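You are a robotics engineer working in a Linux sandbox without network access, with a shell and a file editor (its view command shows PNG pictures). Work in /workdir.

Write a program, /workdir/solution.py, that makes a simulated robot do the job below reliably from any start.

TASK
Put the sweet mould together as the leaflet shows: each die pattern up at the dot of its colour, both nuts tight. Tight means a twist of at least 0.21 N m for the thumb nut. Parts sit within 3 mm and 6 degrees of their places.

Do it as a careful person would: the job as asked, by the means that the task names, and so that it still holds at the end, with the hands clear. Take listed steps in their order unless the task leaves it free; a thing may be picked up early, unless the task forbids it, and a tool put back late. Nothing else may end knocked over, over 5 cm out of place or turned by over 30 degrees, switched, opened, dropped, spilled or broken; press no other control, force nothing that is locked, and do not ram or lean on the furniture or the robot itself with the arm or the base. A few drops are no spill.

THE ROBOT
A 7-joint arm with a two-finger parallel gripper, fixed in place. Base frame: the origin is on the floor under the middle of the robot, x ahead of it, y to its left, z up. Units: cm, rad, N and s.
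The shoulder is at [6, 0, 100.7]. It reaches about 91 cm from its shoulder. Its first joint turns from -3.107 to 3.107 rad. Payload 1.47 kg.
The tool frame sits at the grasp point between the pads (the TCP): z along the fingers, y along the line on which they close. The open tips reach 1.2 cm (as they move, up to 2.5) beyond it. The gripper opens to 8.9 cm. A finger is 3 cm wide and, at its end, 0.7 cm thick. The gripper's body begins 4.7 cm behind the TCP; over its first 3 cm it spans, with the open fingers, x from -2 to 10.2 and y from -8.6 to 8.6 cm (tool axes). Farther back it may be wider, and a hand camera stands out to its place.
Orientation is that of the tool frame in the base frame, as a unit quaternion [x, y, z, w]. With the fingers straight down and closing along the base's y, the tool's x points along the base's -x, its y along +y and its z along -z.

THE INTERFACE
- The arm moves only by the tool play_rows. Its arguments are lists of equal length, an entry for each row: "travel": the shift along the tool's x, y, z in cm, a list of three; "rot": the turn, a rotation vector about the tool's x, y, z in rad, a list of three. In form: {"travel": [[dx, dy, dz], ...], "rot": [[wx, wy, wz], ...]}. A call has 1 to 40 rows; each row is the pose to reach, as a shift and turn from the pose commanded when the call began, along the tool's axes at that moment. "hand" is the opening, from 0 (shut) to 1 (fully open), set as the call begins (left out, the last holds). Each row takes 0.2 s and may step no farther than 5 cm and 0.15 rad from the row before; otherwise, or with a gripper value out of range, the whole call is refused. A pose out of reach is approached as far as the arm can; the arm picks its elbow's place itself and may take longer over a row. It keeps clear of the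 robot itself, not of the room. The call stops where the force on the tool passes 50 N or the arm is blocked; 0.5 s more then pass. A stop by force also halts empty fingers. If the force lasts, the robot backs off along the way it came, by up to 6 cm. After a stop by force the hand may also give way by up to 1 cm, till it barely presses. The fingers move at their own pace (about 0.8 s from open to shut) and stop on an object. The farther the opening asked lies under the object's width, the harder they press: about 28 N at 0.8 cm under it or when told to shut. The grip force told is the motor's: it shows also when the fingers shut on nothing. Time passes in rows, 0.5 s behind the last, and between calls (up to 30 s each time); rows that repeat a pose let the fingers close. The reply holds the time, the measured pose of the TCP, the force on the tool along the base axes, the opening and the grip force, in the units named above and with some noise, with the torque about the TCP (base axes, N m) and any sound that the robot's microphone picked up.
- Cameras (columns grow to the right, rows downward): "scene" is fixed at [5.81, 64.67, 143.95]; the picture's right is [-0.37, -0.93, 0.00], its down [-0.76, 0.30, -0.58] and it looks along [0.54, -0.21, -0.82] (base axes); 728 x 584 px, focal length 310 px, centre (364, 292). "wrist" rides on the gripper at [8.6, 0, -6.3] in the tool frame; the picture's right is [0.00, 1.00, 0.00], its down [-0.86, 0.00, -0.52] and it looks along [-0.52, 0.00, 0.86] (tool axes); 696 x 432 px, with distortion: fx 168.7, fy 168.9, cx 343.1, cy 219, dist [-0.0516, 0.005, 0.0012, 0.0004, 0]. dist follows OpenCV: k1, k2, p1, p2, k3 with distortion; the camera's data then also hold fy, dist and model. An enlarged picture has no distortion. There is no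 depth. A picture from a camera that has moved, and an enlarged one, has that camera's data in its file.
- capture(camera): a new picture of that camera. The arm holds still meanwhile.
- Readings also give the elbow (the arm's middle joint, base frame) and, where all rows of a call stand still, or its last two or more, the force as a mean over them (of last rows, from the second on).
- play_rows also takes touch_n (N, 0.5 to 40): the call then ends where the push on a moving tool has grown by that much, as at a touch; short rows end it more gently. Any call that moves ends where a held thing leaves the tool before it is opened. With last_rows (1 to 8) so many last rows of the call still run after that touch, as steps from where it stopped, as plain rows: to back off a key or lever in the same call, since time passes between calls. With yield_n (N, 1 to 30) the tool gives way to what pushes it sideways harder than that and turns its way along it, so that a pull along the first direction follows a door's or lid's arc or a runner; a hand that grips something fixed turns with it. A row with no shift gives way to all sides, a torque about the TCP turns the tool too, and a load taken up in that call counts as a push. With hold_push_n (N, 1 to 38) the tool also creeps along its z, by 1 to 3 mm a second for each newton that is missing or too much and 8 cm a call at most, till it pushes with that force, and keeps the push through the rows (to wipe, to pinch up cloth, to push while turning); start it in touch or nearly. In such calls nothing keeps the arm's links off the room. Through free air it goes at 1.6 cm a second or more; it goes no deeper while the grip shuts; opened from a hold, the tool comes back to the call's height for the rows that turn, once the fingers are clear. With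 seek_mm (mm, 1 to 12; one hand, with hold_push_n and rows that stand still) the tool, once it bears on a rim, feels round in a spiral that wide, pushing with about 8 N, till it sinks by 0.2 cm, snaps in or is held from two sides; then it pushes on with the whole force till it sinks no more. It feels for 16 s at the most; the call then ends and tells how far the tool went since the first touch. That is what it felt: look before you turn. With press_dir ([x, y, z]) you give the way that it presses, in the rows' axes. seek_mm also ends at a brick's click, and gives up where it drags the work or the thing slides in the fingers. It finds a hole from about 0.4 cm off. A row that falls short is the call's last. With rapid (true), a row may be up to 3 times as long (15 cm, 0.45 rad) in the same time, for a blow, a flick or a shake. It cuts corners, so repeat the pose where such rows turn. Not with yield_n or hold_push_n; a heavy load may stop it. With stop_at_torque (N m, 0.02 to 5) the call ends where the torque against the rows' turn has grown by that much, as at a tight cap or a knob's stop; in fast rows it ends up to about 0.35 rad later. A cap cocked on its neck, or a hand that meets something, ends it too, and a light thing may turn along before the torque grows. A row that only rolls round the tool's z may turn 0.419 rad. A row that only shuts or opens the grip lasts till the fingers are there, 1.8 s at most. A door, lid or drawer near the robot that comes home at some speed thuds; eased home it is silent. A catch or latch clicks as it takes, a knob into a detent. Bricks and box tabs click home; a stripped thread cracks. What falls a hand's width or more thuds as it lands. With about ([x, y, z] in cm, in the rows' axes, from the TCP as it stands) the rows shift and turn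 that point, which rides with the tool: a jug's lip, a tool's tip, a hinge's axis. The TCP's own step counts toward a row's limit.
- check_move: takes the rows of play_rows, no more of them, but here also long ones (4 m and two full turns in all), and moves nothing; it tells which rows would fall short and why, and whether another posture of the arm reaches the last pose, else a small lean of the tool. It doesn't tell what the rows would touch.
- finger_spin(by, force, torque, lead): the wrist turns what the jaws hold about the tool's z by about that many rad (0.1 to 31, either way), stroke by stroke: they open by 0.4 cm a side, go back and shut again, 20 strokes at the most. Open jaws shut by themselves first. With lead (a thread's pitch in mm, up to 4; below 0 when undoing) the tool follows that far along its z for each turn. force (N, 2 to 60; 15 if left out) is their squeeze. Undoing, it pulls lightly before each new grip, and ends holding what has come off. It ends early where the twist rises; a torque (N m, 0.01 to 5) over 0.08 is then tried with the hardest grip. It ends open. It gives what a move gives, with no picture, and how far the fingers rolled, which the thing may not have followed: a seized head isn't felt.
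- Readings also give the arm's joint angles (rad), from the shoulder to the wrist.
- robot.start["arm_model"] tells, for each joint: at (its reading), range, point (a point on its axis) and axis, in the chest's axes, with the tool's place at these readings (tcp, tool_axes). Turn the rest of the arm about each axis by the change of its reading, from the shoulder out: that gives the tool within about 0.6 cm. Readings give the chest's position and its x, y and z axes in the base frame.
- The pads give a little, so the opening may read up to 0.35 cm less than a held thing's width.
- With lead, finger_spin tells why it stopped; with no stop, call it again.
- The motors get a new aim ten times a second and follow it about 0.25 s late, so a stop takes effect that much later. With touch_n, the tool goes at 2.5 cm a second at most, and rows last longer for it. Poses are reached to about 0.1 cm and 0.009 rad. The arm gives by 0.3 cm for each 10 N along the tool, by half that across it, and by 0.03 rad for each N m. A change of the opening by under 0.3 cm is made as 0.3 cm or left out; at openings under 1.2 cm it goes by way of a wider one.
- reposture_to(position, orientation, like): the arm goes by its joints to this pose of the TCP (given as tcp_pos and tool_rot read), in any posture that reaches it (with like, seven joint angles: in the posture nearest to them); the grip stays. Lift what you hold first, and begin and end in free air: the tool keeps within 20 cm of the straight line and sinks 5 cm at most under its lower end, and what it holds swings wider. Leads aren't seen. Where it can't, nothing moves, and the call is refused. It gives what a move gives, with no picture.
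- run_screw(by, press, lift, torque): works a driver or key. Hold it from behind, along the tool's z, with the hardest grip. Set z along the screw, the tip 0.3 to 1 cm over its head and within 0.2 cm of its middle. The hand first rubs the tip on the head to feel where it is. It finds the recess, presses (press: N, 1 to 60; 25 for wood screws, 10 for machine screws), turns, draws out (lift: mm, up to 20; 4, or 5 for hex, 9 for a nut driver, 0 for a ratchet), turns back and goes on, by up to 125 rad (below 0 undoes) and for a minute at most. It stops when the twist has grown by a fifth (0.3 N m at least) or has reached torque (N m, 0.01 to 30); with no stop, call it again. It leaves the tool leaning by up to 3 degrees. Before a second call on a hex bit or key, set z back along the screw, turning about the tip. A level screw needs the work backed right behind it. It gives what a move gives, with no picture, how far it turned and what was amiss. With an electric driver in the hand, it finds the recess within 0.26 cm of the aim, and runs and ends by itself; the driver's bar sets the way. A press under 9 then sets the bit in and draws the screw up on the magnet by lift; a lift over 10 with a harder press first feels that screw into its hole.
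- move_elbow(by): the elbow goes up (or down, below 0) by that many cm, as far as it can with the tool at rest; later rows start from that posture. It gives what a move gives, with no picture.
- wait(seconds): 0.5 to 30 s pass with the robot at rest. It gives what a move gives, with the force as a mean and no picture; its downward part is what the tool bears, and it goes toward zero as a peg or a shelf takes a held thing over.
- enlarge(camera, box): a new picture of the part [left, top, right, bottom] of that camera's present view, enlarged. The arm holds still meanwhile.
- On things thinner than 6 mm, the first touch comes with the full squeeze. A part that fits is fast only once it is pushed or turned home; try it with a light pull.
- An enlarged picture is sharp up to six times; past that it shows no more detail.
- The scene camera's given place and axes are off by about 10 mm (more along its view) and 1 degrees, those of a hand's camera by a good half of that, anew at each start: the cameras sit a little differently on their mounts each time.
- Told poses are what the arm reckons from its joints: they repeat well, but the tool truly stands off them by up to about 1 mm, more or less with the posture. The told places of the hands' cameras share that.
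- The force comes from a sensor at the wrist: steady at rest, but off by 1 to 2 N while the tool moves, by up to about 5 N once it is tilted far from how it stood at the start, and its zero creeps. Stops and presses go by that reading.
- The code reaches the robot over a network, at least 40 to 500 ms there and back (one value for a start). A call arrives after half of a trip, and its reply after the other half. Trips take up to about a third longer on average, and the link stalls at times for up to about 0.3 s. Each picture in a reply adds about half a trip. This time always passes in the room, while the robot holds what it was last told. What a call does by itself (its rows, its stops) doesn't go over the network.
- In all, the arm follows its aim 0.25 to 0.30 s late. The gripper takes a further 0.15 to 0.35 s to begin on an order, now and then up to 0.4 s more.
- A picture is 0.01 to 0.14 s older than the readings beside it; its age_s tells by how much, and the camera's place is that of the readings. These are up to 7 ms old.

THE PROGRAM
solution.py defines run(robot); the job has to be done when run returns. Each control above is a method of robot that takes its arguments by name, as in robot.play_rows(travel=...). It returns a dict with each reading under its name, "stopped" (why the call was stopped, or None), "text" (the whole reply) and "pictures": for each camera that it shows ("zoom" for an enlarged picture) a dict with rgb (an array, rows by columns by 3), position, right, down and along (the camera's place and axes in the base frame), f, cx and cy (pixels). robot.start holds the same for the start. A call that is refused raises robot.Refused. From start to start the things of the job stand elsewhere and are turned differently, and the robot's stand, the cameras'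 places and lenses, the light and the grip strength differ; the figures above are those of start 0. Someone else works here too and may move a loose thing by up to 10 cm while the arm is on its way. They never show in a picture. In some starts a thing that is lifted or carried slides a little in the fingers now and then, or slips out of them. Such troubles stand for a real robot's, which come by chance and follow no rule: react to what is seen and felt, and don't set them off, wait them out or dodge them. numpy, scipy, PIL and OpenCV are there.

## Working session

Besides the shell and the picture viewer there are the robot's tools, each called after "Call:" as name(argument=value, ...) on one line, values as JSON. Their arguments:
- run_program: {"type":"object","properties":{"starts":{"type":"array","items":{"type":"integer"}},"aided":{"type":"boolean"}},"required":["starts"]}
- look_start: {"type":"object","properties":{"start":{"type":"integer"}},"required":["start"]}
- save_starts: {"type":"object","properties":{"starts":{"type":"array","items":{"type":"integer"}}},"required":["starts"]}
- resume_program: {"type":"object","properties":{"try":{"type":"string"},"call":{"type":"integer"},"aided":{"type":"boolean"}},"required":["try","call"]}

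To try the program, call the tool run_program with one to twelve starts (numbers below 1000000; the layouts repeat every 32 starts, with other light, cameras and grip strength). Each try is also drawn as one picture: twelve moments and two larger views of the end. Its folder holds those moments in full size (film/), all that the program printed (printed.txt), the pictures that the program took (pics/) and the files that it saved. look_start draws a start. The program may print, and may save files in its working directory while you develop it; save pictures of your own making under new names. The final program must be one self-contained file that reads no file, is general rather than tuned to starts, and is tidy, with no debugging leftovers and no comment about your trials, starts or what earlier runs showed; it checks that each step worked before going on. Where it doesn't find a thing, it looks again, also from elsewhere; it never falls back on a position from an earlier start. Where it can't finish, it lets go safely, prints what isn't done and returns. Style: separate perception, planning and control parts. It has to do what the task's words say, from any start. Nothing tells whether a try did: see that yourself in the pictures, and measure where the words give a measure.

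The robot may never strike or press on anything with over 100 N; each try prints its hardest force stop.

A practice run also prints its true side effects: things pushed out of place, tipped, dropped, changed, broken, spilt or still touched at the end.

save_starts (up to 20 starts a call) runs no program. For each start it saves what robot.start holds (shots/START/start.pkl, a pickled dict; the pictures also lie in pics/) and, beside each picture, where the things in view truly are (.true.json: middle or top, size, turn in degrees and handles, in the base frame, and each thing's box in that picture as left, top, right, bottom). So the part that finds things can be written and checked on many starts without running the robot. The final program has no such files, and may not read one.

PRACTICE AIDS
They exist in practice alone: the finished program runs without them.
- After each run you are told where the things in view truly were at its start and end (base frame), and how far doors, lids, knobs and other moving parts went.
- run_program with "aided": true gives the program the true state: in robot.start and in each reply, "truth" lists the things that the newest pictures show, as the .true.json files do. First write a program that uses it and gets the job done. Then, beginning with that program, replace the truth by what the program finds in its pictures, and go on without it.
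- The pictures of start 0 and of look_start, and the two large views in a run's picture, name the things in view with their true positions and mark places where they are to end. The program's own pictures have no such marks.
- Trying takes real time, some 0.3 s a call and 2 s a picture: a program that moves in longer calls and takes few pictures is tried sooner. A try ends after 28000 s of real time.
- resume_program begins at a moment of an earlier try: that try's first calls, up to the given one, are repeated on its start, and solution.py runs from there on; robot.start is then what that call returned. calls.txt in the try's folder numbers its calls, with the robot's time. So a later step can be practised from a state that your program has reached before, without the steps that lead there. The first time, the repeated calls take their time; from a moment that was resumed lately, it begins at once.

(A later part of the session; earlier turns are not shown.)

```bash
cd /workdir; cat src/d_control.py
```

```text
# =============================================================================
# Control
# =============================================================================

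TILES = [(x, y, x + 0.375, y + 0.375) for x in (0.15, 0.47) for y in (0.12, 0.41)]     # shares of the picture


def line(start, end, step, turn_step=0.14):
    """Poses after start up to end, no more than a step apart."""
    shift, rotvec = end.p - start.p, Rotation.from_matrix(end.R @ start.R.T).as_rotvec()
    count = int(max(np.linalg.norm(shift) / step, np.linalg.norm(rotvec) / turn_step)) + 1
    return [start.moved(s * shift, s * rotvec) for s in np.arange(1, count + 1) / count]


class Arm:
    """Moves the tool. Its poses are kept in line with the camera's, which is what bias is for."""

    def __init__(self, robot):
        self.robot, self.reading, self.bias = robot, robot.start, np.zeros(3)
        self.aim = self.pose

    @property
    def pose(self):
        return Pose(self.reading["tcp_pos"] + self.bias, Rotation.from_quat(self.reading["tool_rot"]).as_matrix())

    @property
    def width(self):
        return max(0.0, self.reading["width"])

    def shift_bias(self, shift):
        self.bias, self.aim = self.bias + shift, self.aim.moved(shift)

    def play(self, poses, opening=None, **options):
        """One call of rows; tells why it was stopped, if it was."""
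        rows = [self.aim.inverse() * pose for pose in poses]
        if opening is not None:
            options["hand"] = min(1.0, opening / FULL_OPENING)
        self.reading = self.robot.play_rows(travel=[row.p.tolist() for row in rows],
                                            rot=[Rotation.from_matrix(row.R).as_rotvec().tolist() for row in rows], **options)
        self.aim = self.pose if self.reading["stopped"] else poses[-1]
        return self.reading["stopped"]

    def follow(self, poses, step=4.0, opening=None):
        poses = [self.aim, *poses]
        rows = [row for start, end in zip(poses, poses[1:]) for row in line(start, end, step, 0.145)]
        for calls in np.array_split(np.array(rows), len(rows) // 21 + 1):
            if stop := self.play(calls, opening):
                raise Mishap(f"the arm was stopped: {stop}")
        if np.linalg.norm(self.pose.p - self.aim.p) > 0.8:
            self.aim = self.pose
            raise Mishap("the arm didn't get where it was sent")

    def settle(self, target):
        """Goes to a pose close by, and makes up for the last tenths of a millimetre."""
        self.follow([target, target], 1.5)
        for _ in range(3):
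            error = self.pose.p - target.p
            if np.linalg.norm(error[:2]) < 0.06:
                break
            self.follow(2 * [self.aim.moved(-0.6 * error * (1, 1, 0))])

    def reposture(self, target, azimuth):
        """Goes to a pose by the joints, ending with the elbow up."""
        self.reading = self.robot.reposture_to(position=(target.p - self.bias).tolist(),
                                               orientation=Rotation.from_matrix(target.R).as_quat().tolist(),
                                               like=[azimuth, 0, 0, 1.8, 0, 1.5, 0])
        self.aim = self.pose

    def rise(self, height):
        self.follow([self.aim.moved(height * UP)], 2.0)

    def feel_down(self, depth, force, step):
        """Sinks by up to depth; tells why it stopped, if it did."""
        return self.play(line(self.aim, self.aim.moved(-depth * UP), max(step, depth / 39)), touch_n=force)

    def feel_round(self, force):
        """Presses down and circles till what is held sinks into its hole."""
        self.play(20 * [self.aim], hold_push_n=force, seek_mm=3)
        self.aim = self.pose

    def set_opening(self, opening):
        self.play([self.aim], opening)

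    def roll(self, angle, step, sink=0.0, **options):
        """Turns the tool clockwise, as seen from above, and sinks as it does."""
        shares = np.linspace(0, 1, int(abs(angle) / step) + 2)[1:]
        return self.play([self.aim.moved(-s * sink * UP, -s * angle * UP) for s in shares], **options)

    def torque(self, readings=1):
        """The twist on the tool about the vertical, as a mean."""
        values = [self.reading["wrist_torque"][2]]
        for _ in range(readings - 1):
            self.play([self.aim])
            values.append(self.reading["wrist_torque"][2])
        return np.mean(values)


def told_pose(picture):
    axes = np.column_stack([picture["right"], picture["down"], picture["along"]])
    return Pose(picture["position"], Rotation.from_matrix(axes).as_matrix())


class Camera:
    """The camera on the hand. It is told to sit at on_tool, and truly sits at on_tool * mount."""

    def __init__(self, robot, arm):
        self.robot, self.arm, self.lens = robot, arm, robot.start["pictures"]["wrist"]
        self.size = np.array(self.lens["rgb"].shape[1::-1])
        self.on_tool, self.mount = arm.pose.inverse() * told_pose(self.lens), ORIGIN
        self.sightings = []

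    def enlarged(self, box):
        picture = self.robot.enlarge(camera="wrist", box=[int(side) for side in box])["pictures"]["zoom"]
        told = told_pose(picture)
        self.sightings.append((self.arm.pose.R, told.p - self.arm.reading["tcp_pos"]))
        self.arm.shift_bias(told.p - self.arm.pose.apply(self.on_tool.p))
        return View(picture["rgb"], told, self.mount, picture["f"], (picture["cx"] - 0.5, picture["cy"] - 0.5),
                    self.arm.pose, self.arm.width)

    def tiles(self):
        return [self.enlarged(np.tile(self.size, 2) * tile) for tile in TILES]

    def look_at(self, points, margin):
        """A view that takes in these points and a margin round them."""
        lens = self.lens
        local = (self.arm.pose * self.on_tool * self.mount).undo(points)
        depth = np.maximum(local[:, 2:], 2.0)
        flat = np.clip(np.vstack([(local[:, :2] + side * margin) / depth for side in (-1, 1)]), -2, 2)
        square = (flat ** 2).sum(1, keepdims=True)
        flat *= 1 + lens["dist"][0] * square + lens["dist"][1] * square ** 2
        pixels = flat * (lens["f"], lens["fy"]) + (lens["cx"], lens["cy"])
        middle, half = (pixels.max(0) + pixels.min(0)) / 2, np.maximum(np.ptp(pixels, axis=0) / 2, self.size / 12)
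        return self.enlarged([*np.clip(middle - half, 0, self.size - 20), *np.clip(middle + half, 20, self.size)])

    def adopt(self, mount):
        """Takes over a calibration, and parts the camera's told place on the tool from the readings' bias."""
        rows = np.vstack([np.hstack([rotation, np.eye(3)]) for rotation, _ in self.sightings])
        place = np.linalg.lstsq(rows, np.hstack([offset for _, offset in self.sightings]), rcond=None)[0][:3]
        self.on_tool, self.mount = Pose(place, self.on_tool.R), mount
```

```bash
cd /workdir; cat src/e_job.py
```

```text
# =============================================================================
# The job
# =============================================================================

KIT = [(DIE, colour) for colour in HUES] + [(PLATE, None)] + 2 * [(NUT, None)] + 3 * [(PUSHER, None)]
ATTEMPTS = 7
THREAD_PITCH, THREAD_LENGTH = 0.125, 0.75
TIGHT = 0.21                    # N m


class Mover:
    """Takes the hand from place to place along planned routes."""

    def __init__(self, arm, planner):
        self.arm, self.planner = arm, planner

    def route_to(self, goal, opening, load=None):
        by_joint = -self.arm.reading["joint angles"][6]
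        twist = by_joint + wrap(self.planner.twist(self.arm.aim) - by_joint)
        return self.planner.route(self.arm.aim, twist, goal, max(opening, self.arm.width), load)

    def go_over(self, goal, opening):
        """Brings the empty hand to the goal, or as close above it as is safe without looking."""
        self.unwind()
        route = self.route_to(goal, opening)
        if route[0].p[2] > self.arm.aim.p[2] + 0.5:
            self.arm.follow(route[:1], 2.5)
        self.arm.follow(route[1:], opening=opening)

    def unwind(self):
        """Takes the arm back to its usual posture if its shoulder or its wrist has flipped over."""
        joints, start = self.arm.reading["joint angles"], self.arm.aim
        if joints[5] < 0 or max(abs(joints[2]), abs(joints[4])) > 2.3:
            azimuth = self.planner.azimuth(start.p)
            high = self.planner.station(azimuth, 44).moved(8 * UP)
            clear = start.moved(max(0, self.planner.world.table_z + 16 - start.p[2]) * UP)
            self.arm.play(line(start, clear, 2.0) + line(clear, Pose(high.p, start.R), 2.5))
            self.arm.reposture(high, azimuth)

    def carry_over(self, goal, load):
        route = self.route_to(goal, 0, load)
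        self.arm.follow(route[:1], 1.0)
        self.arm.follow(route[1:], 1.6)


class Scout:
    """Looks round, and keeps what is known of the world up to date."""

    def __init__(self, world, planner, mover, camera):
        self.world, self.planner, self.mover, self.camera = world, planner, mover, camera
        self.in_order = None    # an overhead view and the loose parts' places, when they last all stood on the table

    def look_down(self, azimuth, radius=45):
        self.mover.go_over(self.planner.station(azimuth, radius), 0)
        return self.camera.tiles()

    def top_view(self, tiles, table_z):
        return overhead(tiles, table_z, tiles[0].camera.p + 6 * unit((tiles[0].camera.p - self.planner.shoulder) * (1, 1, 0)), 56)

    def find_base(self):
        world, ahead = self.world, self.planner.azimuth(self.mover.arm.pose.p)
        for azimuth in np.clip(ahead + np.array([0, 0.6, -0.6, -1.2, 1.2, 1.8, -1.8]), -2.3, 2.3):
            tiles = self.look_down(azimuth)
            for table_z in world.table_z + np.array([0, -2, 2, -4, 4, -6.5, 6]):
                if base := find_block(BASE, self.top_view(tiles, table_z), table_z):
                    world.base, world.table_z = base, base.pose.p[2]
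                    return
        raise Mishap("the mould's base is nowhere to be seen")

    def measure_base(self):
        """Finds the leaflet, then the base exactly and the camera's mount with it; gives the dots' colours."""
        world, base = self.world, self.world.base
        for offset in (0, 0.3, -0.3):
            tiles = self.look_down(self.planner.azimuth(base.middle) + offset)
            top = self.top_view(tiles, world.table_z)
            locate(base, top, [], 1.5)
            world.leaflet = find_leaflet(top, base, [base])
            if world.leaflet:
                break
        views = [self.camera.look_at(base.skin, 2.5)]
        across = wrap(base.pose.yaw - self.planner.azimuth(base.middle), np.pi)
        side = across if abs(across) > 1 else np.copysign(np.pi / 2, across)
        near, far = sorted(base.pose.apply([(x, 0, BASE.height) for x in STUDS]), key=lambda stud: side * self.planner.azimuth(stud))
        for target, twist, tilt in ((base.middle, side, -0.35), (near, side, 0), (base.middle, 0, 0),
                                    (far, -side, 0), (base.middle, -side, -0.35)):
            self.mover.go_over(self.planner.viewpoint(target, twist, tilt, 14), 0)
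            views.append(self.camera.look_at(base.skin, 2.5))
        if not calibrate(base, views, []):
            raise Mishap("the base can't be measured")
        self.camera.adopt(views[0].mount)
        world.table_z = base.pose.p[2]
        world.footholds += list(base.pose.apply(box_corners(BASE.boxes)[0, ::2]))
        if world.leaflet:
            for tile in tiles:
                tile.mount = self.camera.mount
            world.leaflet.pose.p[2] = world.table_z
            fit(world.leaflet, tiles, ON_TABLE, [base], (0.7, 0.4, 0.2))
            world.footholds += list(world.leaflet.pose.apply([(-15, 0, 0), (15, 0, 0)]))
        return dot_colours(base, views)

    def missing(self):
        kinds = list(KIT)
        for part in self.world.fitted + self.world.loose:
            kinds.remove(part.kind)
        return kinds

    def survey(self):
        """Finds the parts that stand on the table anew, from as many places as that takes."""
        world, found = self.world, []
        world.loose = []
        fixed, needs_plate = world.things(), (PLATE, None) in self.missing()
        for count, offset in enumerate((0.3, -0.3, 0, -0.75, 0.75)):
            top = self.top_view(self.look_down(self.planner.azimuth(world.base.middle) + offset), world.table_z)
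            plate = needs_plate and find_block(PLATE, top, world.table_z, fixed)
            plates = [plate] if plate else []
            found += plates + find_round_parts(top, world.table_z, fixed + plates)
            world.loose = []
            for part in sorted(found, key=lambda part: -part.score):
                if (part.kind in self.missing() and not overlaps(part, world.loose)
                        and abs(world.base.pose.undo(part.middle)[0]) < 55):
                    world.loose.append(part)
            if count and not self.missing():
                break
        world.footholds += [part.pose.p for part in world.loose]

    def inspect(self, guess, top):
        """Looks at a round part from several sides; gives it as it truly lies, or None."""
        along = wrap(heading(guess.pose.R[:, 2]) - self.planner.azimuth(guess.middle), np.pi)
        views, twists = [top], along + np.pi / 2 * np.arange(-2, 3)
        for twist in twists[abs(twists) < MOST_TWIST]:
            self.mover.go_over(self.planner.viewpoint(guess.middle, twist, -0.15, 13), 0)
            views.append(self.camera.look_at(guess.skin, 3.5))
        return identify(guess, views, self.world.things(), self.world.table_z)

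    def guesses_for(self, kind, top, spots):
        """Where a round part may lie, going by the spots at which the table has changed."""
        world = self.world
        for spot in spots:
            guess = find_stray(Thing(kind[0], ORIGIN, kind[1]), without(top, world.things()), spot, world.table_z)
            if guess.score > 0.33:
                yield guess

    def find_fallen(self, top, wanted):
        """Finds out how the round parts lie that have moved since the table was last in order.
        One of them may have dropped straight into the place where it is wanted."""
        world, (before, places) = self.world, self.in_order
        moved = [part for part in world.loose
                 if part.shape is not PLATE and np.linalg.norm(places - part.middle, axis=1).min() > 0.5]
        world.loose = [part for part in world.loose if part not in moved]
        world.loose += [part for guess in moved if (part := self.inspect(guess, top))]
        spots = changed_spots(top, before, world.table_z)
        spots = spots[(np.linalg.norm(spots - world.base.middle, axis=1) < 45)
                      & (np.linalg.norm((spots - self.planner.shoulder)[:, :2], axis=1) > 30)]
        if world.leaflet:
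            tops = top.on_level(top.project(spots), world.table_z + PUSHER.height)
            spots = spots[~hidden(tops, top.camera.p, [world.leaflet])]
        for kind in [kind for kind in self.missing() if kind[0] is not PLATE]:
            guesses = itertools.chain([wanted] * (wanted.kind == kind), self.guesses_for(kind, top, spots[:6]))
            found = itertools.chain((self.inspect(guess, top) for guess in guesses), moved)
            if part := next((part for part in found if part and part.kind == kind and not overlaps(part, world.loose)), None):
                world.loose.append(part)

    def refresh(self, wanted):
        """Checks from above that the loose parts are where they were, and looks for them again if not."""
        world = self.world
        top = self.top_view(self.look_down(self.planner.azimuth(world.base.middle), 36), world.table_z)
        if self.missing() or not all(locate(part.at(part.pose), top, world.things(but=part), 0.4) for part in world.loose
                                     if share_in_sight(part, top, world.things(but=part)) > 0.6):
            self.survey()
            if self.in_order:
                self.find_fallen(top, wanted)
        if not self.missing() and all(abs(part.pose.p[2] - world.table_z) < 0.3 for part in world.loose):
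            self.in_order = top, np.array([part.middle for part in world.loose])

    def finds(self, part, reach, leeway):
        """Takes a close look at a loose part, and corrects its pose if it is there within the leeway."""
        view, seen = self.camera.look_at(part.skin, reach + 0.6), part.at(part.pose)
        found = locate(seen, view, self.world.things(but=part), reach) and np.linalg.norm(seen.middle - part.middle) < leeway
        if found:
            part.pose = seen.pose
        return found

    def measure(self, part):
        """Where a close look shows a part that should be at its pose; None if it doesn't show."""
        view, seen = self.camera.look_at(part.skin, 1.0), part.at(part.pose)
        others = self.world.things(but=part)
        snap(seen, view, np.outer(np.arange(-0.8, 0.81, 0.1), UP), others)
        fit(seen, [view], np.diag([0.01, 0.01, 1, 0, 0, 0.01]), others)
        return seen if is_there(seen, view, others) else None

    def sees_seated(self, part):
        seen = self.measure(part)
        return seen and np.linalg.norm(seen.middle - part.middle) < 0.25


class Fitter:
    """Picks parts up, sets them into their places and screws the nuts down."""

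    def __init__(self, robot):
        self.arm, self.world = Arm(robot), World()
        shoulder = np.add(robot.start["chest position"], robot.start["arm_model"]["point"][1])
        self.camera, self.planner = Camera(robot, self.arm), Planner(self.world, shoulder)
        self.mover = Mover(self.arm, self.planner)
        self.scout = Scout(self.world, self.planner, self.mover, self.camera)
        self.hold = self.held = self.in_hand = None

    def descend_to(self, tool):
        self.arm.settle(tool.moved((self.arm.aim.p[2] - tool.p[2]) * UP))
        if self.arm.feel_down(self.arm.pose.p[2] - tool.p[2], 4, 0.5):
            raise Mishap("the fingers met something on their way down")

    def grip(self, part, hold):
        self.arm.set_opening(0)
        if abs(self.arm.width - hold.width) > 0.5:
            self.arm.set_opening(hold.opening)
            raise Mishap("the fingers didn't get hold of it")
        self.hold, self.held, self.in_hand = hold, part, self.arm.pose.inverse() * part.pose

    def pick(self, part, transfer):
        arm, hold = self.arm, transfer.hold
        self.mover.go_over(part.pose * transfer.grasp, hold.opening)
        for clearance in (lift_needed(part.pose * transfer.grasp, grown(hold.boxes, 3, 0.7), part.skin), 0):
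            if not self.scout.finds(part, 1.2, 0.7):
                raise Mishap("it isn't where it was")
            self.descend_to((part.pose * transfer.grasp).moved(clearance * UP))
        self.grip(part, hold)
        if self.scout.finds(part, 0.5, 0.45):
            self.in_hand = arm.pose.inverse() * part.pose

    def check_grip(self):
        if abs(self.arm.width - self.hold.width) > 0.5:
            raise Mishap("it has slipped")
        self.held.pose = self.arm.pose * self.in_hand

    def line_up(self, goal):
        """Brings the held part straight over the goal, by looking at it."""
        arm, part = self.arm, self.held
        entry = max(0, lift_needed(goal, grown(part.shape.boxes, 0.7, 0), self.world.skin(but=part)))
        for _ in range(3):
            view = self.camera.look_at(np.vstack([part.skin, part.at(goal).skin]), 1.5)
            self.check_grip()
            if not locate_in_hand(part, view, self.world.things(but=part)):
                raise Mishap("it can't be made out in the fingers")
            self.in_hand = arm.pose.inverse() * part.pose
            level = np.cross(part.pose.R[:, 2], UP) * (part.pose.lean > 0.02)
            spin = wrap(goal.yaw - part.pose.yaw) * (part.shape is PLATE)
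            shift = goal.p + (entry + 0.4) * UP - part.pose.p
            if np.linalg.norm(shift * (1, 1, 0.25)) < 0.09 and abs(spin) < 0.006 and not level.any():
                return
            arm.settle(part.pose.moved(shift, level + spin * UP) * self.in_hand.inverse())
            self.check_grip()

    def set_down(self, goal):
        """Lowers the held part till it bears, and lets go if it is then at the goal."""
        arm, part = self.arm, self.held
        for _ in range(3):
            self.line_up(goal)
            hover = part.pose.p[2]
            arm.feel_down(hover - goal.p[2] + 0.3, 4, 0.12)
            self.check_grip()
            if part.pose.p[2] - goal.p[2] > 0.15:
                arm.feel_round(10)
                self.check_grip()
            if part.pose.p[2] - goal.p[2] < 0.15:
                arm.set_opening(self.hold.opening)
                part.pose, self.held = goal, None
                return
            arm.rise(hover - part.pose.p[2])
        raise Mishap("it doesn't go into its place")

    def transport(self, part, transfer):
        self.pick(part, transfer)
        self.mover.carry_over(transfer.goal * transfer.grasp, part)
        self.check_grip()
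        self.set_down(transfer.goal)

    def seat(self, part, goal):
        """Brings an upright part to the goal, and checks it there; False if the hand has no way to."""
        if np.linalg.norm(part.pose.p - goal.p) < 0.25:
            part.pose = goal
            self.mover.go_over(self.planner.viewpoint(part.middle, 0, 0, 6), FULL_OPENING)
        elif transfer := self.planner.transfer(part, goal):
            self.transport(part, transfer)
            self.arm.rise(3.5)
        else:
            return False
        if not self.scout.sees_seated(part):
            raise Mishap("it doesn't sit in its place")
        return True

    def put_down(self):
        """Lowers what is held till it bears, and lets go."""
        arm, part, self.held = self.arm, self.held, None
        part.pose = arm.pose * self.in_hand
        arm.feel_down(part.skin[:, 2].min() - self.world.table_z + 0.4, 5, 0.2)
        arm.set_opening(max(arm.width, self.hold.width) + 1.4)

    def turn_up(self, part, transfer):
        """Brings a tipped part to a free spot, where it is looked for anew."""
        self.mover.go_over(part.pose * transfer.grasp, transfer.hold.opening)
        self.descend_to(part.pose * transfer.grasp)
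        self.grip(part, transfer.hold)
        self.mover.carry_over(transfer.goal * transfer.grasp, part)
        self.put_down()
        self.world.loose.remove(part)

    def let_go(self):
        """Frees the hand after a mishap: a held part is set down on the table first."""
        arm, part = self.arm, self.held
        if part and arm.width > 0.5:
            part.pose = arm.pose * self.in_hand
            with suppress(Mishap, StopIteration):
                self.mover.carry_over(next(self.planner.free_spots(part)) * self.in_hand.inverse(), part)
        if part and arm.width > 0.5:
            self.put_down()
        self.held = None

    def install(self, wanted):
        """Brings a part to the pose of wanted; first stands it up or moves it within reach, if need be."""
        world, planner = self.world, self.planner
        for _ in range(5):
            self.scout.refresh(wanted)
            parts = sorted((part for part in world.loose if part.kind == wanted.kind),
                           key=lambda part: np.linalg.norm(part.middle - wanted.middle))
            if not parts:
                raise Mishap("it can't be found")
            if tipped := [part for part in world.loose if part.pose.lean > 0.01]:
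                if transfer := planner.righting(tipped[0]):
                    self.turn_up(tipped[0], transfer)
                    continue
            for part in parts:
                if part.pose.lean < 0.01 and self.seat(part, wanted.pose):
                    world.loose.remove(part)
                    world.fitted.append(part)
                    return part
            if parts[0] in tipped or not (transfer := planner.relocation(parts[0])):
                break
            self.transport(parts[0], transfer)
        raise Mishap("the hand can't get at it")

    def grip_nut(self, nut, hold, twist):
        """Grips the nut in line with its stud; gives the torque reading of the free hand."""
        self.arm.roll(self.planner.twist(self.arm.aim) - twist, 0.4)
        self.arm.settle(self.planner.on_nut(nut, hold, twist))
        zero = self.arm.torque(3)
        self.arm.set_opening(0)
        if abs(self.arm.width - hold.width) > 0.4:
            self.arm.set_opening(hold.opening)
            raise Mishap("the nut isn't between the fingers")
        return zero

    def run_down(self, nut, hold, seat, high, low):
        """Turns the nut, stroke by stroke, till it resists."""
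        arm = self.arm
        for _ in range(int(60 / (high - low))):
            self.grip_nut(nut, hold, high)
            sink = min(THREAD_PITCH * (high - low) / (2 * np.pi), nut.pose.p[2] - seat.p[2])
            stop = arm.roll(high - low, 0.3, sink, stop_at_torque=0.12)
            nut.pose = nut.pose.moved(-sink * (high - self.planner.twist(arm.pose)) / (high - low) * UP)
            arm.set_opening(hold.opening)
            if stop:
                return

    def tighten(self, nut, hold, high):
        """Turns the nut on in small steps; gives the twist that it took."""
        zero, twists = self.grip_nut(nut, hold, high), [0, 0]
        while len(twists) < 32 and np.mean(twists[-2:]) < 1.35 * TIGHT:
            self.arm.roll(0.035, 0.1)
            twists.append(self.arm.torque() - zero)
        self.arm.set_opening(hold.opening)
        return np.convolve(twists, (0.5, 0.5), "valid").max()

    def screw_down(self, nut, seat):
        """Screws a nut that sits on its stud down to its seat on the plate, till it is tight."""
        hold = holds_for(NUT)[1]
        high, low = self.planner.stroke_range(nut, hold)
        for margin in (1.15, 1.1, 1.0):
            start = self.planner.on_nut(nut, hold, high)
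            self.mover.go_over(start, hold.opening)
            self.descend_to(start)
            self.run_down(nut, hold, seat, high, low)
            twist = self.tighten(nut, hold, high)
            self.arm.rise(3.5)
            if seen := self.scout.measure(nut):
                nut.pose = nut.pose.moved((max(seen.pose.p[2], seat.p[2]) - nut.pose.p[2]) * UP)
                if nut.pose.p[2] - seat.p[2] < 0.15 and twist > margin * TIGHT:
                    return
        raise Mishap("it doesn't get tight")


class Job:
    """The leaflet's steps in their order, each tried again after a mishap."""

    def __init__(self, robot):
        self.fitter, self.troubles = Fitter(robot), (Mishap, robot.Refused)
        self.world, self.scout = self.fitter.world, self.fitter.scout

    def step(self, name, action, *arguments):
        self.fitter.planner.whim = 0.0
        for attempt in range(ATTEMPTS):
            try:
                return action(*arguments)
            except self.troubles as trouble:
                print(f"{name}: {trouble}")
                with suppress(*self.troubles):
                    self.fitter.let_go()
                self.world.loose, self.fitter.planner.whim = [], 0.4 * attempt
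        raise Mishap(f"{name}, and the steps after it")

    def place(self, x, z):
        return self.world.base.pose * Pose((x, 0, z))

    def assemble(self):
        install, floor = self.fitter.install, BASE.height - POCKET_DEPTH
        self.step("finding the base", self.scout.find_base)
        colours = self.step("measuring the base", self.scout.measure_base)
        for x, colour in zip(POCKETS, colours):
            self.step(f"fitting the {colour} die", install, Thing(DIE, self.place(x, floor), colour))
        self.step("fitting the plate", install, Thing(PLATE, self.place(0, BASE.height)))
        for count, x in enumerate(STUDS, 1):
            seat = self.place(x, BASE.height + PLATE.height)
            nut = self.step(f"putting on thumb nut {count}", install, Thing(NUT, seat.moved(THREAD_LENGTH * UP)))
            self.step(f"tightening thumb nut {count}", self.fitter.screw_down, nut, seat)
        for count, x in enumerate(POCKETS, 1):
            self.step(f"fitting pusher {count}", install, Thing(PUSHER, self.place(x, floor + DIE.height)))

    def withdraw(self):
        planner = self.fitter.planner
        with suppress(*self.troubles):
            self.fitter.mover.go_over(planner.station(planner.azimuth(self.fitter.arm.pose.p), 40), 0)


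def run(robot):
    job = Job(robot)
    try:
        job.assemble()
        print("Done: the mould is put together.")
    except Mishap as mishap:
        print(f"Not done: {mishap}.")
    job.withdraw()
```

```bash
cd /workdir; cat src/c_planning.py; cat src/z_dev.py src/z_drop.py; cat tmp/sm.sh
```

```text
# =============================================================================
# Planning
# =============================================================================

ARM_LENGTH, WRIST_OFFSET, HAND_LENGTH = 64.9, 7.6, 24.7
MOST_TWIST = 2.4                # of the wrist, either way from its middle
LEAST_BEND = 0.3
TRAVEL_HEIGHT = 8.6             # of empty fingers over the table: clear of anything loose
CARRY_GAP = 1.3                 # between a carried part and what it passes over
BOWS = (0, 8, -8, 16, -16, 25, -25)
ALL_ROUND, TWO_WAYS = np.arange(24) * np.pi / 12, (0, np.pi)
CROSSWISE = ALL_ROUND[[5, 6, 7, 17, 18, 19]]


class Mishap(Exception):
    """A step didn't work, or there is no way to do it."""


class World:
    """What is known of the table."""

    def __init__(self):
        self.table_z = 74.0     # a first guess; measured when the base is found
        self.base = self.leaflet = None
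        self.loose, self.fitted = [], []
        self.footholds = []     # points that are known to be on the table

    def things(self, but=None):
        return [thing for thing in (self.base, self.leaflet, *self.fitted, *self.loose) if thing not in (None, but)]

    def skin(self, but=None):
        return np.vstack([np.zeros((0, 3))] + [thing.skin for thing in self.things(but)])


def tool_rotation(yaw, tilt=0.0):
    """Fingers down and the camera on the side of yaw; tilt swings the fingers to that side."""
    return turn(yaw * UP) @ np.diag([1.0, -1.0, -1.0]) @ turn((0, tilt, 0))


def grown(boxes, sideways, upright):
    return boxes + np.outer((-1, 1), (sideways, sideways, upright))


def lift_needed(pose, boxes, points):
    """How far boxes at this pose have to rise to be above all the points that they would meet."""
    near = points[np.linalg.norm(points[:, :2] - pose.p[:2], axis=1) < 24]
    return last_exits(pose.undo(near), -pose.R[2], boxes).max(initial=-np.inf)


def room_round(tool, boxes, points):
    """The free width round the hand on its way straight down to this pose; 0 if there is none."""
    def passes(gap):
        return lift_needed(tool, grown(boxes, gap, 0.05), points) <= 0

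    return next(filter(passes, (2.5, 1.5, 0.9, 0.5)), 0.25) if passes(0.25) else 0


class Hold:
    """A way to hold a part: the pose of the pads' middle on it, and a gap for each finger as it comes down."""

    def __init__(self, pads, width, gap, cost):
        self.tool = pads * Pose((0, 0, PAD_MIDDLE - tip_reach(width)))
        self.width, self.opening, self.cost = width, width + 2 * gap, cost
        self.boxes = np.vstack([finger_boxes(width), hand_boxes(self.opening)])
        self.corners = box_corners(np.vstack([self.boxes, grown(BODY_BOXES, 0.7, 0.7)])).reshape(-1, 3)


GAPS = ((0.7, 0.0), (0.35, 0.5))                                            # and their costs
ROUND_HOLDS = {DIE: (1.45, 3.6), NUT: (0.47, 2.95), PUSHER: (3.4, 2.4)}     # height of the tips, width
GIRTHS = {DIE: [(3.6, 0.1, 2.7)], NUT: [(2.95, 0.7, 1.7)],                  # width, and from which height to which
          PUSHER: [(2.4, 3.8, 5.2), (3.6, 0.1, 1.7)]}


def holds_for(shape, tilt=0.0):
    """The holds for an upright part."""
    def pads(x, y, tips):
        return Pose((x, y, max(tips, 0.3 + FINGER_HALF_WIDTH * abs(np.sin(tilt))) + PAD_MIDDLE), tool_rotation(0, tilt))

    if shape is not PLATE:
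        tips, width = ROUND_HOLDS[shape]
        return [Hold(pads(x, 0, tips), width, gap, cost + 4 * abs(x)) for x in (0, 0.7, -0.7) for gap, cost in GAPS]
    across = [Hold(pads(x, 0, 0.9), 2 * PLATE.half_y, gap, cost + 0.3 * abs(x))
              for gap, cost in GAPS for x in (0, -1.5, 1.5, -3, 3)]
    wall = PLATE.half_y - np.sqrt(HOLE_RADIUS ** 2 - FINGER_HALF_WIDTH ** 2)
    by_hole = [Hold(pads(0, side * (PLATE.half_y - wall / 2), 1.8), wall, 0.7, 2.5) for side in (-1, 1)]
    return across + by_hole * (tilt == 0)


def holds_across(shape, level, width, low, high):
    """The holds across one girth of a round part; level has the table's axes in the part's frame."""
    girth = np.outer(np.linspace(low, high, 20), UP)
    depth = -((shape.skin - girth.mean(0)) @ level[:, 2]).min()
    tilts, asides = np.arange(-0.9, 0.95, 0.15), np.arange(-1.2, 1.3, 0.2)
    for yaw, tilt, aside, rise in itertools.product(TWO_WAYS, tilts, asides, (0, 0.4, 0.8)):
        least = 0.25 + FINGER_HALF_WIDTH * abs(np.sin(tilt)) + PAD_MIDDLE * np.cos(tilt) - depth
        pads = Pose(girth.mean(0) + level @ (aside, 0, max(0, least) + rise), level @ tool_rotation(yaw, tilt))
        x, _, z = pads.undo(girth).T
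        length = (high - low) * np.mean((abs(x) < FINGER_HALF_WIDTH - 0.15) & (z < PAD_MIDDLE - 0.1) & (z > -2))
        for gap, cost in GAPS if length > 0.35 else ():
            hold = Hold(pads, width, gap, cost + 0.5 * abs(aside) + 0.5 * rise + 1 / length)
            if lift_needed(Pose((0, 0, 0), level.T) * hold.tool, finger_boxes(width + 0.2), shape.skin @ level) <= 0:
                yield hold


def tipped_holds(shape, lean):
    """The holds for a round part that leans so far: across it, or at a pinch by its ends."""
    level = leaning(lean, 0).T
    holds = [hold for girth in GIRTHS[shape] for hold in holds_across(shape, level, *girth)]
    if abs(lean - np.pi / 2) < 0.25:
        for yaw, aside in itertools.product((np.pi / 2, -np.pi / 2), (0, 0.7, -0.7)):
            pads = Pose(shape.height / 2 * UP + level @ (0, aside, 0), level @ tool_rotation(yaw))
            holds.append(Hold(pads, shape.height, 0.7, 4 + abs(aside)))
    return sorted(holds, key=lambda hold: hold.cost)


class Transfer:
    """How a part gets to its goal: the hold, the tool's pose in the part's frame, and the part's last pose."""

    def __init__(self, hold, grasp, goal):
        self.hold, self.grasp, self.goal = hold, grasp, goal


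class Planner:
    def __init__(self, world, shoulder):
        self.world, self.shoulder = world, shoulder
        self.whim, self.dice = 0.0, np.random.default_rng(0)    # varies the choice of holds after a mishap

    def azimuth(self, point):
        return heading(point - self.shoulder)

    def twist(self, tool):
        """The tool's yaw against the arm's direction: about minus the last joint's angle."""
        return wrap(tool.yaw - self.azimuth(tool.p))

    def reach_left(self, tool):
        wrist = tool.undo(self.shoulder) + HAND_LENGTH * UP
        return ARM_LENGTH - np.hypot(np.hypot(*wrist[:2]) - WRIST_OFFSET, wrist[2])

    def wrist_bend(self, tool):
        """The least angle that forearm and hand may make; the wrist flips over where that comes to nothing."""
        arm = tool.apply(-HAND_LENGTH * UP) - self.shoulder
        return np.arccos(unit(arm) @ tool.R[:, 2]) - np.arccos(min(1.0, np.linalg.norm(arm) / ARM_LENGTH))

    def station(self, azimuth, radius):
        """A high pose in which the camera looks straight down at the table."""
        spot = self.shoulder[:2] + radius * np.array([np.cos(azimuth), np.sin(azimuth)])
        return Pose((*spot, self.world.table_z + 30), tool_rotation(azimuth, 0.54))

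    def viewpoint(self, target, twist, tilt, distance):
        """A pose, clear of everything and within reach, that has the target ahead of the fingers."""
        rotation = tool_rotation(self.azimuth(target) + twist, tilt)
        tool = Pose(target - distance * rotation[:, 2], rotation)
        while self.reach_left(tool) < 2:
            tool = tool.moved(unit(self.shoulder - tool.p) * (1, 1, 0))
        return tool.moved(max(0, lift_needed(tool, grown(hand_boxes(0), 2.5, 2), self.world.skin())) * UP)

    def turns_of(self, part):
        """The turns about the vertical that leave a part looking the same; some are square with the base."""
        if part.shape is PLATE:
            return TWO_WAYS
        return (0,) if np.sin(part.pose.lean) > 0.05 else ALL_ROUND + self.world.base.pose.yaw - part.pose.yaw

    def stances(self, part, hold, turns, points):
        """(cost, twist, the part's pose) for each turn of the part in which the hand can come down on it."""
        found = []
        for angle in turns:
            pose = part.about(part.middle, turn(angle * UP) @ part.pose.R).pose
            tool = pose * hold.tool
            twist, reach_left = self.twist(tool), self.reach_left(tool)
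            if (abs(twist) < MOST_TWIST and reach_left > (0.7 if len(turns) <= 2 else 1.5)
                    and self.wrist_bend(tool) > LEAST_BEND and (room := room_round(tool, hold.boxes, points))):
                camera_out = np.linalg.norm(tool.apply((10, 0, 0)) - self.world.base.pose.p)
                cost = 1 / room + 1 / reach_left + max(0, abs(twist) - 1.9) + 0.01 * camera_out + (np.pi - tool.lean) ** 2
                found.append((cost + self.whim * self.dice.random(), twist, pose))
        return found

    def clears_table(self, pose, hold):
        tool = pose * hold.tool
        return tool.lean > np.pi - 0.95 and tool.apply(hold.corners)[:, 2].min() > self.world.table_z + 0.2

    def best_transfer(self, part, goal, holds, goal_turns):
        points, best = self.world.skin(but=part), (np.inf, None)
        for hold in holds:
            if hold.cost + 1.3 > best[0] or not self.clears_table(part.pose, hold) or not self.clears_table(goal, hold):
                continue
            picks = self.stances(part, hold, self.turns_of(part), points)
            places = self.stances(part.at(goal), hold, goal_turns, points) if picks else []
            for (pick_cost, pick_twist, pick), (place_cost, place_twist, place) in itertools.product(picks, places):
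                cost = hold.cost + pick_cost + place_cost + 0.25 * abs(pick_twist - place_twist)
                if cost < best[0]:
                    turned = part.pose.inverse() * pick
                    best = cost, Transfer(hold, turned * hold.tool, place * turned.inverse())
        return best[1]

    def transfer(self, part, goal):
        """The best way to bring an upright part to the goal, or None."""
        return self.best_transfer(part, goal, holds_for(part.shape), TWO_WAYS)

    def off_table(self, points):
        """How far each point lies outside the part of the table that is known."""
        sides = ConvexHull(np.array(self.world.footholds)[:, :2]).equations
        return (points[:, :2] @ sides[:, :2].T + sides[:, 2]).max(1)

    def free_spots(self, part, room=2.5, reach=4):
        """Poses on the table with that much room round them and reach to spare; the nearest first."""
        points, here = self.world.skin(but=part), part.pose.p
        spots = here + shift_grid((1, 0, 0), (0, 1, 0), 50, 2.5)
        for spot in sorted(spots[self.off_table(spots) < 0], key=lambda spot: np.linalg.norm(spot - here)):
            pose = Pose((*spot[:2], self.world.table_z), turn(part.pose.yaw * UP))
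            if (self.reach_left(Pose(pose.p, tool_rotation(0))) > reach and np.linalg.norm(spot - here) > 3
                    and lift_needed(pose, grown(part.shape.boxes, room, 0), points) <= 0):
                yield pose

    def relocation(self, part):
        """A transfer to a free spot, with the hand leaning as far as it takes; or None."""
        for spot in itertools.islice(self.free_spots(part), 0, 32, 8):
            for tilt in (0.3, 0.45, 0.6, -0.3, -0.45):
                if transfer := self.best_transfer(part, spot, holds_for(part.shape, tilt), self.turns_of(part)):
                    return transfer
        return None

    def righting(self, part):
        """A transfer that brings a tipped round part to a free spot: so near upright that it will
        stand, if the hand can lean that far, else on its side and across the arm; or None."""
        lean, side, points = part.pose.lean, RESTS[part.shape][1], self.world.skin(but=part)
        holds = [hold for hold in tipped_holds(part.shape, lean) if self.clears_table(part.pose, hold)]
        spots = [spot for room, reach in ((8, 18), (5, 18), (2.5, 18), (2.5, 4))
                 for spot in itertools.islice(self.free_spots(part, room, reach), 0, 9, 8)]
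        for left in (0, 0.2, 0.4, side, side + 0.15, side + 0.3, lean):
            goals = [part.about(spot.p, leaning(left, self.azimuth(spot.p))).lowered_to(self.world.table_z).pose
                     for spot in spots]
            usable = list(itertools.islice((hold for hold in holds if goals and self.clears_table(goals[0], hold)
                                            and self.stances(part, hold, self.turns_of(part), points)), 16))
            for goal in goals:
                if transfer := self.best_transfer(part, goal, usable, CROSSWISE if np.sin(left) > 0.8 else ALL_ROUND[::2]):
                    return transfer
        return None

    def track(self, start, twist, goal, bows, step):
        """Poses from start, where the wrist has that twist, to goal; bowed to the left near each end."""
        swing = self.twist(goal) - twist + wrap(self.azimuth(goal.p) - self.azimuth(start.p))
        rest = Rotation.from_matrix(turn(-swing * UP) @ goal.R @ start.R.T).as_rotvec()
        left, s = unit(np.cross(UP, goal.p - start.p) + 1e-9), np.linspace(0, 1, 60)[:, None]
        curve = start.p + s * s * (3 - 2 * s) * (goal.p - start.p) + 3 * s * (1 - s) * ((1 - s) * bows[0] + s * bows[1]) * left
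        lengths = np.cumsum(np.linalg.norm(np.diff(curve, axis=0, prepend=curve[:1]), axis=1) + 1e-9)
        count = int(max(lengths[-1] / step, (abs(swing) + np.linalg.norm(rest)) / (0.05 * step))) + 1
        return [Pose([np.interp(share * lengths[-1], lengths, axis) for axis in curve.T],
                     turn(share * swing * UP) @ turn(share * rest) @ start.R) for share in np.linspace(0, 1, count + 1)]

    def route(self, start, twist, goal, opening, load=None):
        """Poses from straight above start to straight above goal, over everything in between.
        A load is kept low, and goes round things rather than over them."""
        points, step = self.world.skin(but=load), 1.5 if load else 2.8
        side, floor = step / 2 + 0.8, self.world.table_z + (0 if load else TRAVEL_HEIGHT - CARRY_GAP)
        bodies = [(ORIGIN, grown(hand_boxes(opening), side, CARRY_GAP))]
        if load:
            in_hand = start.inverse() * load.pose
            bodies.append((in_hand, grown(load.shape.boxes, side, CARRY_GAP)))

        def least_height(tool):
            return tool.p[2] + max(max(lift_needed(tool * place, boxes, points),
                                       floor - (tool * place).apply(box_corners(boxes))[..., 2].min())
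                                   for place, boxes in bodies)

        def exposure(track):
            """How much the load would pass over, in length times height. It counts for more in front
            of the base, where something that is lost may roll off the table."""
            poses = [tool * in_hand for tool in track]
            tops = [pose.p[2] + lift_needed(pose, grown(load.shape.boxes, 0.6, 0), points) for pose in poses]
            in_front = self.world.base.pose.undo(np.array([pose.p for pose in poses]))[:, 1] < -0.5
            return step * np.maximum(np.array(tops) - floor, 0) @ (1 + 3 * in_front * (load.shape is PUSHER))

        best = np.inf, None
        for bows in sorted(itertools.product(BOWS, BOWS), key=np.linalg.norm):
            cost = 0.15 * np.linalg.norm(bows)
            if cost >= best[0]:
                break
            track = self.track(start, twist, goal, bows, step)
            if load:
                strays = any(bows) and self.off_table(np.array([tool.p for tool in track])).max() > 2.5
                cost += exposure(track) + 200 * strays
            if cost < best[0]:
                least = np.array([least_height(tool) if load else max(least_height(tool), tool.p[2]) for tool in track])
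                least = maximum_filter1d(least, 3)
                heights = np.minimum(np.maximum.accumulate(least), np.maximum.accumulate(least[::-1])[::-1])
                poses = [tool.moved((height - tool.p[2]) * UP) for tool, height in zip(track, heights)]
                cost += heights.max() - max(start.p[2], goal.p[2]) + (0.25 * step * np.sum(heights - min(start.p[2], goal.p[2])) if load else 0)
                if cost < best[0] and min(map(self.reach_left, poses)) > 0:
                    best = cost, poses
        if best[1] is None:
            raise Mishap("there is no free way for the hand")
        return best[1]

    def stroke_range(self, nut, hold):
        """The twists, high and low, between which the hand can turn a nut without meeting anything."""
        points, twists = self.world.skin(but=nut), np.arange(-MOST_TWIST, MOST_TWIST + 0.01, 0.1)
        rooms = np.array([room_round(self.on_nut(nut, hold, twist), hold.boxes, points) for twist in twists])
        for room in (2.5, 1.5, 0.9):
            spans = [(high, low) for high in range(len(twists)) for low in range(max(0, high - 30), high - 11)
                     if rooms[low:high + 1].min() >= room]
            if spans:
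                return twists[list(max(spans, key=lambda span: 3 * (span[0] - span[1]) - abs(twists[list(span)]).max()))]
        raise Mishap("there is no room to turn the nut")

    def on_nut(self, nut, hold, twist):
        return Pose(nut.pose.p, turn((self.azimuth(nut.pose.p) + twist) * UP)) * hold.tool


# ---- dev only ----
import inspect, time, pickle, traceback
np.set_printoptions(precision=3, suppress=True, linewidth=200)
LOG = open('log.txt', 'w')
def log(*a): print(*a, file=LOG, flush=True)
ALLN = {DIE: 'die', PLATE: 'plate', NUT: 'thumb nut', PUSHER: 'pusher', BASE: 'base', LEAFLET: 'leaflet'}
DBG = dict(n=0, truth=None, arm=None, views=[])
def callers(): return [f.function for f in inspect.stack(0)[2:8]]
def overlay(view, things, others=()):
    im = np.clip(view.image[:, :, ::-1] * 1.2, 0, 255).astype(np.uint8)
    for t in things:
        for u in view.project(visible_edges(t, view, others)[0]):
            if np.abs(u).max() < 5000: cv2.circle(im, (int(round(u[0] * 8)), int(round(u[1] * 8))), 8, (255, 0, 0), -1, cv2.LINE_AA, 3)
    return im
def truth_of(thing):
    T = [t for t in DBG['truth'] or [] if ALLN[thing.shape].split()[-1] in t['name']]
    if not T: return ''
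    t = min(T, key=lambda t: np.linalg.norm(thing.middle - t['centre']))
    return 'truth-err %s tilt %s' % (np.round(thing.middle - t['centre'], 2), t['tilt'])
_is_there = is_there
def is_there(thing, view, others=()):
    ok = _is_there(thing, view, others); c = callers()
    if not any(x.startswith('find_') for x in c):
        tag = [x for x in c if x[0] != '<' and x not in ('locate', 'locate_in_hand', 'wrapped')][0]
        if (tag != 'refresh' or not ok) and 'locate_in_hand' not in c:
            DBG['n'] += 1; name = 'd%03d_%s_%s.jpg' % (DBG['n'], tag, ALLN[thing.shape].split()[-1])
            cv2.imwrite(name, overlay(view, [thing], others))
            log('  see', name, 'OK' if ok else 'NO', '%.2f' % thing.score, thing.middle, 'lean %.3f' % thing.pose.lean, truth_of(thing))
    return ok
_play = Arm.play
def play(self, poses, opening=None, **options):
    stop = _play(self, poses, opening, **options); r = self.reading
    snd = [l for l in r['text'].split('\n') if 'sound' in l or 'hear' in l]
    if stop or options or snd or opening is not None and len(poses) == 1:
        log('  play', [x for x in callers() if x != 'wrapped'][:2], 't', r['t'], self.pose.p, 'F', r['ft_force'], 'Tz', r['wrist_torque'][2], 'w', r['width'], 'g', r['finger_force'], 'q7', r['joint angles'][6], (stop or '')[:70], snd)
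    return stop
Arm.play = play
def traced(cls, name, after=None):
    f = getattr(cls, name)
    def wrapped(self, *a, **k):
        t0 = time.process_time(); log(name, 't', DBG['arm'].reading['t'], *[ALLN[x.shape] + str(x.middle) for x in a if isinstance(x, Thing)])
        try: r = f(self, *a, **k)
        except Mishap as e: log(name, 'MISHAP', e); raise
        if after: log(' ', name, 'cpu %.1f' % (time.process_time() - t0), after(self, r, *a))
        return r
    setattr(cls, name, wrapped)
traced(Scout, 'find_base', lambda s, r: (s.world.base.pose.p, s.world.base.score))
traced(Scout, 'measure_base', lambda s, r: (r, s.world.base.pose.p, s.world.base.pose.yaw, s.camera.mount.p, Rotation.from_matrix(s.camera.mount.R).as_rotvec(), s.camera.on_tool.p, s.world.leaflet and (s.world.leaflet.pose.p, s.world.leaflet.score)))
traced(Scout, 'survey', lambda s, r: ' '.join('%s%s:%.2f' % (p.colour or ALLN[p.shape], np.round(p.middle[:2], 1), p.score) for p in s.world.loose))
traced(Planner, 'transfer', lambda s, r, part, *a: r and 'w %.1f open %.1f twists %.2f %.2f reach %.1f' % (r.hold.width, r.hold.opening, s.twist(part.pose * r.grasp), s.twist(r.goal * r.grasp), s.reach_left(part.pose * r.grasp)))
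traced(Planner, 'stroke_range', lambda s, r, *a: r)
traced(Fitter, 'pick', lambda s, r, *a: s.in_hand.p)
traced(Fitter, 'line_up', lambda s, r, goal: (s.in_hand.p, s.held.pose.p - goal.p))
_settle = Arm.settle
def settle(self, target):
    errs = []; f = Arm.follow
    def g(s, *a, **k): f(s, *a, **k); errs.append('%.2f' % np.linalg.norm((s.pose.p - target.p)[:2]))
    Arm.follow = g
    try: _settle(self, target)
    finally: Arm.follow = f
    log('  settle', *errs)
Arm.settle = settle
_lih = locate_in_hand
def locate_in_hand(part, view, others):
    tool = view.tool; before = tool.inverse() * part.pose; ok = _lih(part, view, others); after = tool.inverse() * part.pose
    _is_there(part, view, others); DBG['n'] += 1; name = 'd%03d_inhand.jpg' % DBG['n']; cv2.imwrite(name, overlay(view, [part], others))
    log('  see', name, 'OK' if ok else 'NO', '%.2f' % part.score, part.middle, 'lean %.3f' % part.pose.lean, truth_of(part))
    log('  inhand change', after.p - before.p, Rotation.from_matrix(after.R @ before.R.T).as_rotvec())
    return ok
traced(Fitter, 'tighten', lambda s, r, *a: r); traced(Planner, 'route', lambda s, r, st, tw, goal, op, load=None: load and 'n %d top %.1f bow %.1f' % (len(r), max(p.p[2] for p in r) - st.p[2], np.linalg.norm((r[len(r) // 2].p - (st.p + goal.p) / 2)[:2])))
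traced(Fitter, 'set_down'); traced(Fitter, 'install'); traced(Fitter, 'screw_down'); traced(Fitter, 'let_go')
_init = Arm.__init__
def init(self, robot): _init(self, robot); DBG['arm'] = self
Arm.__init__ = init
class Spy:
    def __init__(s, r): s.r = r
    def __getattr__(s, k):
        a = getattr(s.r, k)
        if k != 'enlarge': return a
        def f(**kw):
            r = a(**kw); DBG['truth'] = r.get('truth'); return r
        return f
_run = run
def run(robot):
    try: _run(Spy(robot))
    except Exception: log(traceback.format_exc()); raise
    log('end t', DBG['arm'].reading['t'], 'cpu', time.process_time())
traced(Planner, 'righting', lambda s, r, part: r and 'lean %.2f -> %.2f at %s w %.1f open %.1f toollean %.2f %.2f twists %.2f %.2f' % (part.pose.lean, r.goal.lean, r.goal.p, r.hold.width, r.hold.opening, np.pi - (part.pose * r.grasp).lean, np.pi - (r.goal * r.grasp).lean, s.twist(part.pose * r.grasp), s.twist(r.goal * r.grasp)))
traced(Fitter, 'turn_up')
_follow = Arm.follow
def follow(self, poses, *a, **k):
    try: _follow(self, poses, *a, **k)
    except Mishap as e:
        if "didn't get" in str(e): log('  SHORT', self.pose.p, poses[-1].p, self.reading['joint angles'], self.reading['text'].split('\n')[-2:])
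        raise
Arm.follow = follow
def dump(tag, obj):
    DBG['n'] += 1; name = 'd%03d_%s' % (DBG['n'], tag); pickle.dump(obj, open(name + '.pkl', 'wb')); return name
def V(v): return dict(image=np.uint8(np.clip(v.image + .5, 0, 255)), told=(v.told.p, v.told.R), mount=(v.mount.p, v.mount.R), focal=v.focal, centre=v.centre, tool=(v.tool.p, v.tool.R), opening=v.opening, valid=v.valid)
def TH(t): return (ALLN[t.shape], t.pose.p, t.pose.R, t.colour)
_changed = changed_spots
def changed_spots(top, before, table_z):
    r = _changed(top, before, table_z); name = dump('changes', dict(top=V(top), before=V(before), z=table_z, truth=DBG['truth']))
    im = np.uint8(top.image[:, :, ::-1]).copy()
    for k, u in enumerate(top.project(r)): cv2.putText(im, str(k), (int(u[0]), int(u[1])), 0, .7, (255, 0, 0), 2)
    cv2.imwrite(name + '.jpg', im); log('  changes', name, *np.round(r[:5, :2], 1))
    return r
_fs = find_stray
def find_stray(*a):
    r = _fs(*a); log('   stray', r.middle, '%.2f' % r.score); return r
_bf = best_fit
def best_fit(*a):
    r = _bf(*a); DBG['score'] = r.score; return r
_identify = identify
def identify(guess, views, others, table_z):
    name = dump('identify', dict(guess=TH(guess), views=[V(v) for v in views], others=[TH(o) for o in others], z=table_z, truth=DBG['truth']))
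    t0 = time.process_time(); r = _identify(guess, views, others, table_z)
    log('  identify', name, 'cpu %.1f' % (time.process_time() - t0), 'guess', guess.middle, '%.2f lean %.0f' % (guess.score, np.degrees(guess.pose.lean)), '->', r and '%s %.2f lean %.0f %s' % (r.middle, DBG['score'], np.degrees(r.pose.lean), truth_of(r)) or 'NO %.2f ' % DBG['score'] + truth_of(guess))
    ims = [overlay(v, [r or guess], others) for v in views[1:]]
    cv2.imwrite(name + '.jpg', np.hstack([cv2.resize(i, (int(i.shape[1] * 300 / i.shape[0]), 300)) for i in ims]))
    return r
_relief = relief
def relief(die, view):
    r = _relief(die, view)
    if r[1] > .3: log('    relief lean %.0f: %.2f facing %.2f' % (np.degrees(die.pose.lean), *r))
    return r
_rep = Arm.reposture
def reposture(self, *a):
    q = self.reading['joint angles']; p = self.pose.p; _rep(self, *a); log('UNWIND', p, q, '->', self.reading['joint angles'], self.reading['stopped'])
Arm.reposture = reposture
# ---- dev only: drops parts on purpose ----
RNG = np.random.default_rng(int(time.time())); DROPPED = {}
_carry = Mover.carry_over
def carry_over(self, goal, load):
    key = (load.kind, len(self.planner.world.fitted))
    if load.shape in DROP_SHAPES and 'seat' in callers() and DROPPED.get(key, 0) < 1:
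        DROPPED[key] = DROPPED.get(key, 0) + 1
        route = self.route_to(goal, 0, load); w = self.planner.world
        rel = self.arm.aim.inverse() * load.pose
        fine = [q for a, b in zip(route, route[1:]) for q in line(a, b, .3)]
        near = [k for k, q in enumerate(fine) if np.isfinite(lift_needed(q * rel, load.shape.boxes * (.8, .8, 1), w.base.skin))]
        k = RNG.integers(near[0], len(fine) - 1)
        self.arm.follow(route[:1], 1.0); self.arm.follow(fine[:k:5] + [fine[k]], 1.6)
        log('DROP', ALLN[load.shape], w.base.pose.undo((self.arm.pose * rel).p), 'goal', w.base.pose.undo((goal * rel).p))
        self.arm.play([self.arm.aim] * 3, self.arm.width + 1.2); self.arm.rise(4); self.arm.set_opening(0)
        raise Mishap('dropped on purpose')
    _carry(self, goal, load)
Mover.carry_over = carry_over
DROP_SHAPES = (NUT, PUSHER)
#!/bin/bash
# summary of a run number
for d in /workdir/runs/$1_start*; do echo "== $(basename $d) $(tail -1 $d/log.txt | cut -c1-60) g=$(grep "'set_opening', 'pick'" $d/log.txt | head -1 | sed 's/.* g //' | cut -d' ' -f1)"; grep -E "NO |MISHAP|Traceback|Error|left the|\['.*\]$" $d/log.txt | grep -v "\[\]$" | cut -c1-${2:-150} | head -${3:-14}; done
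```

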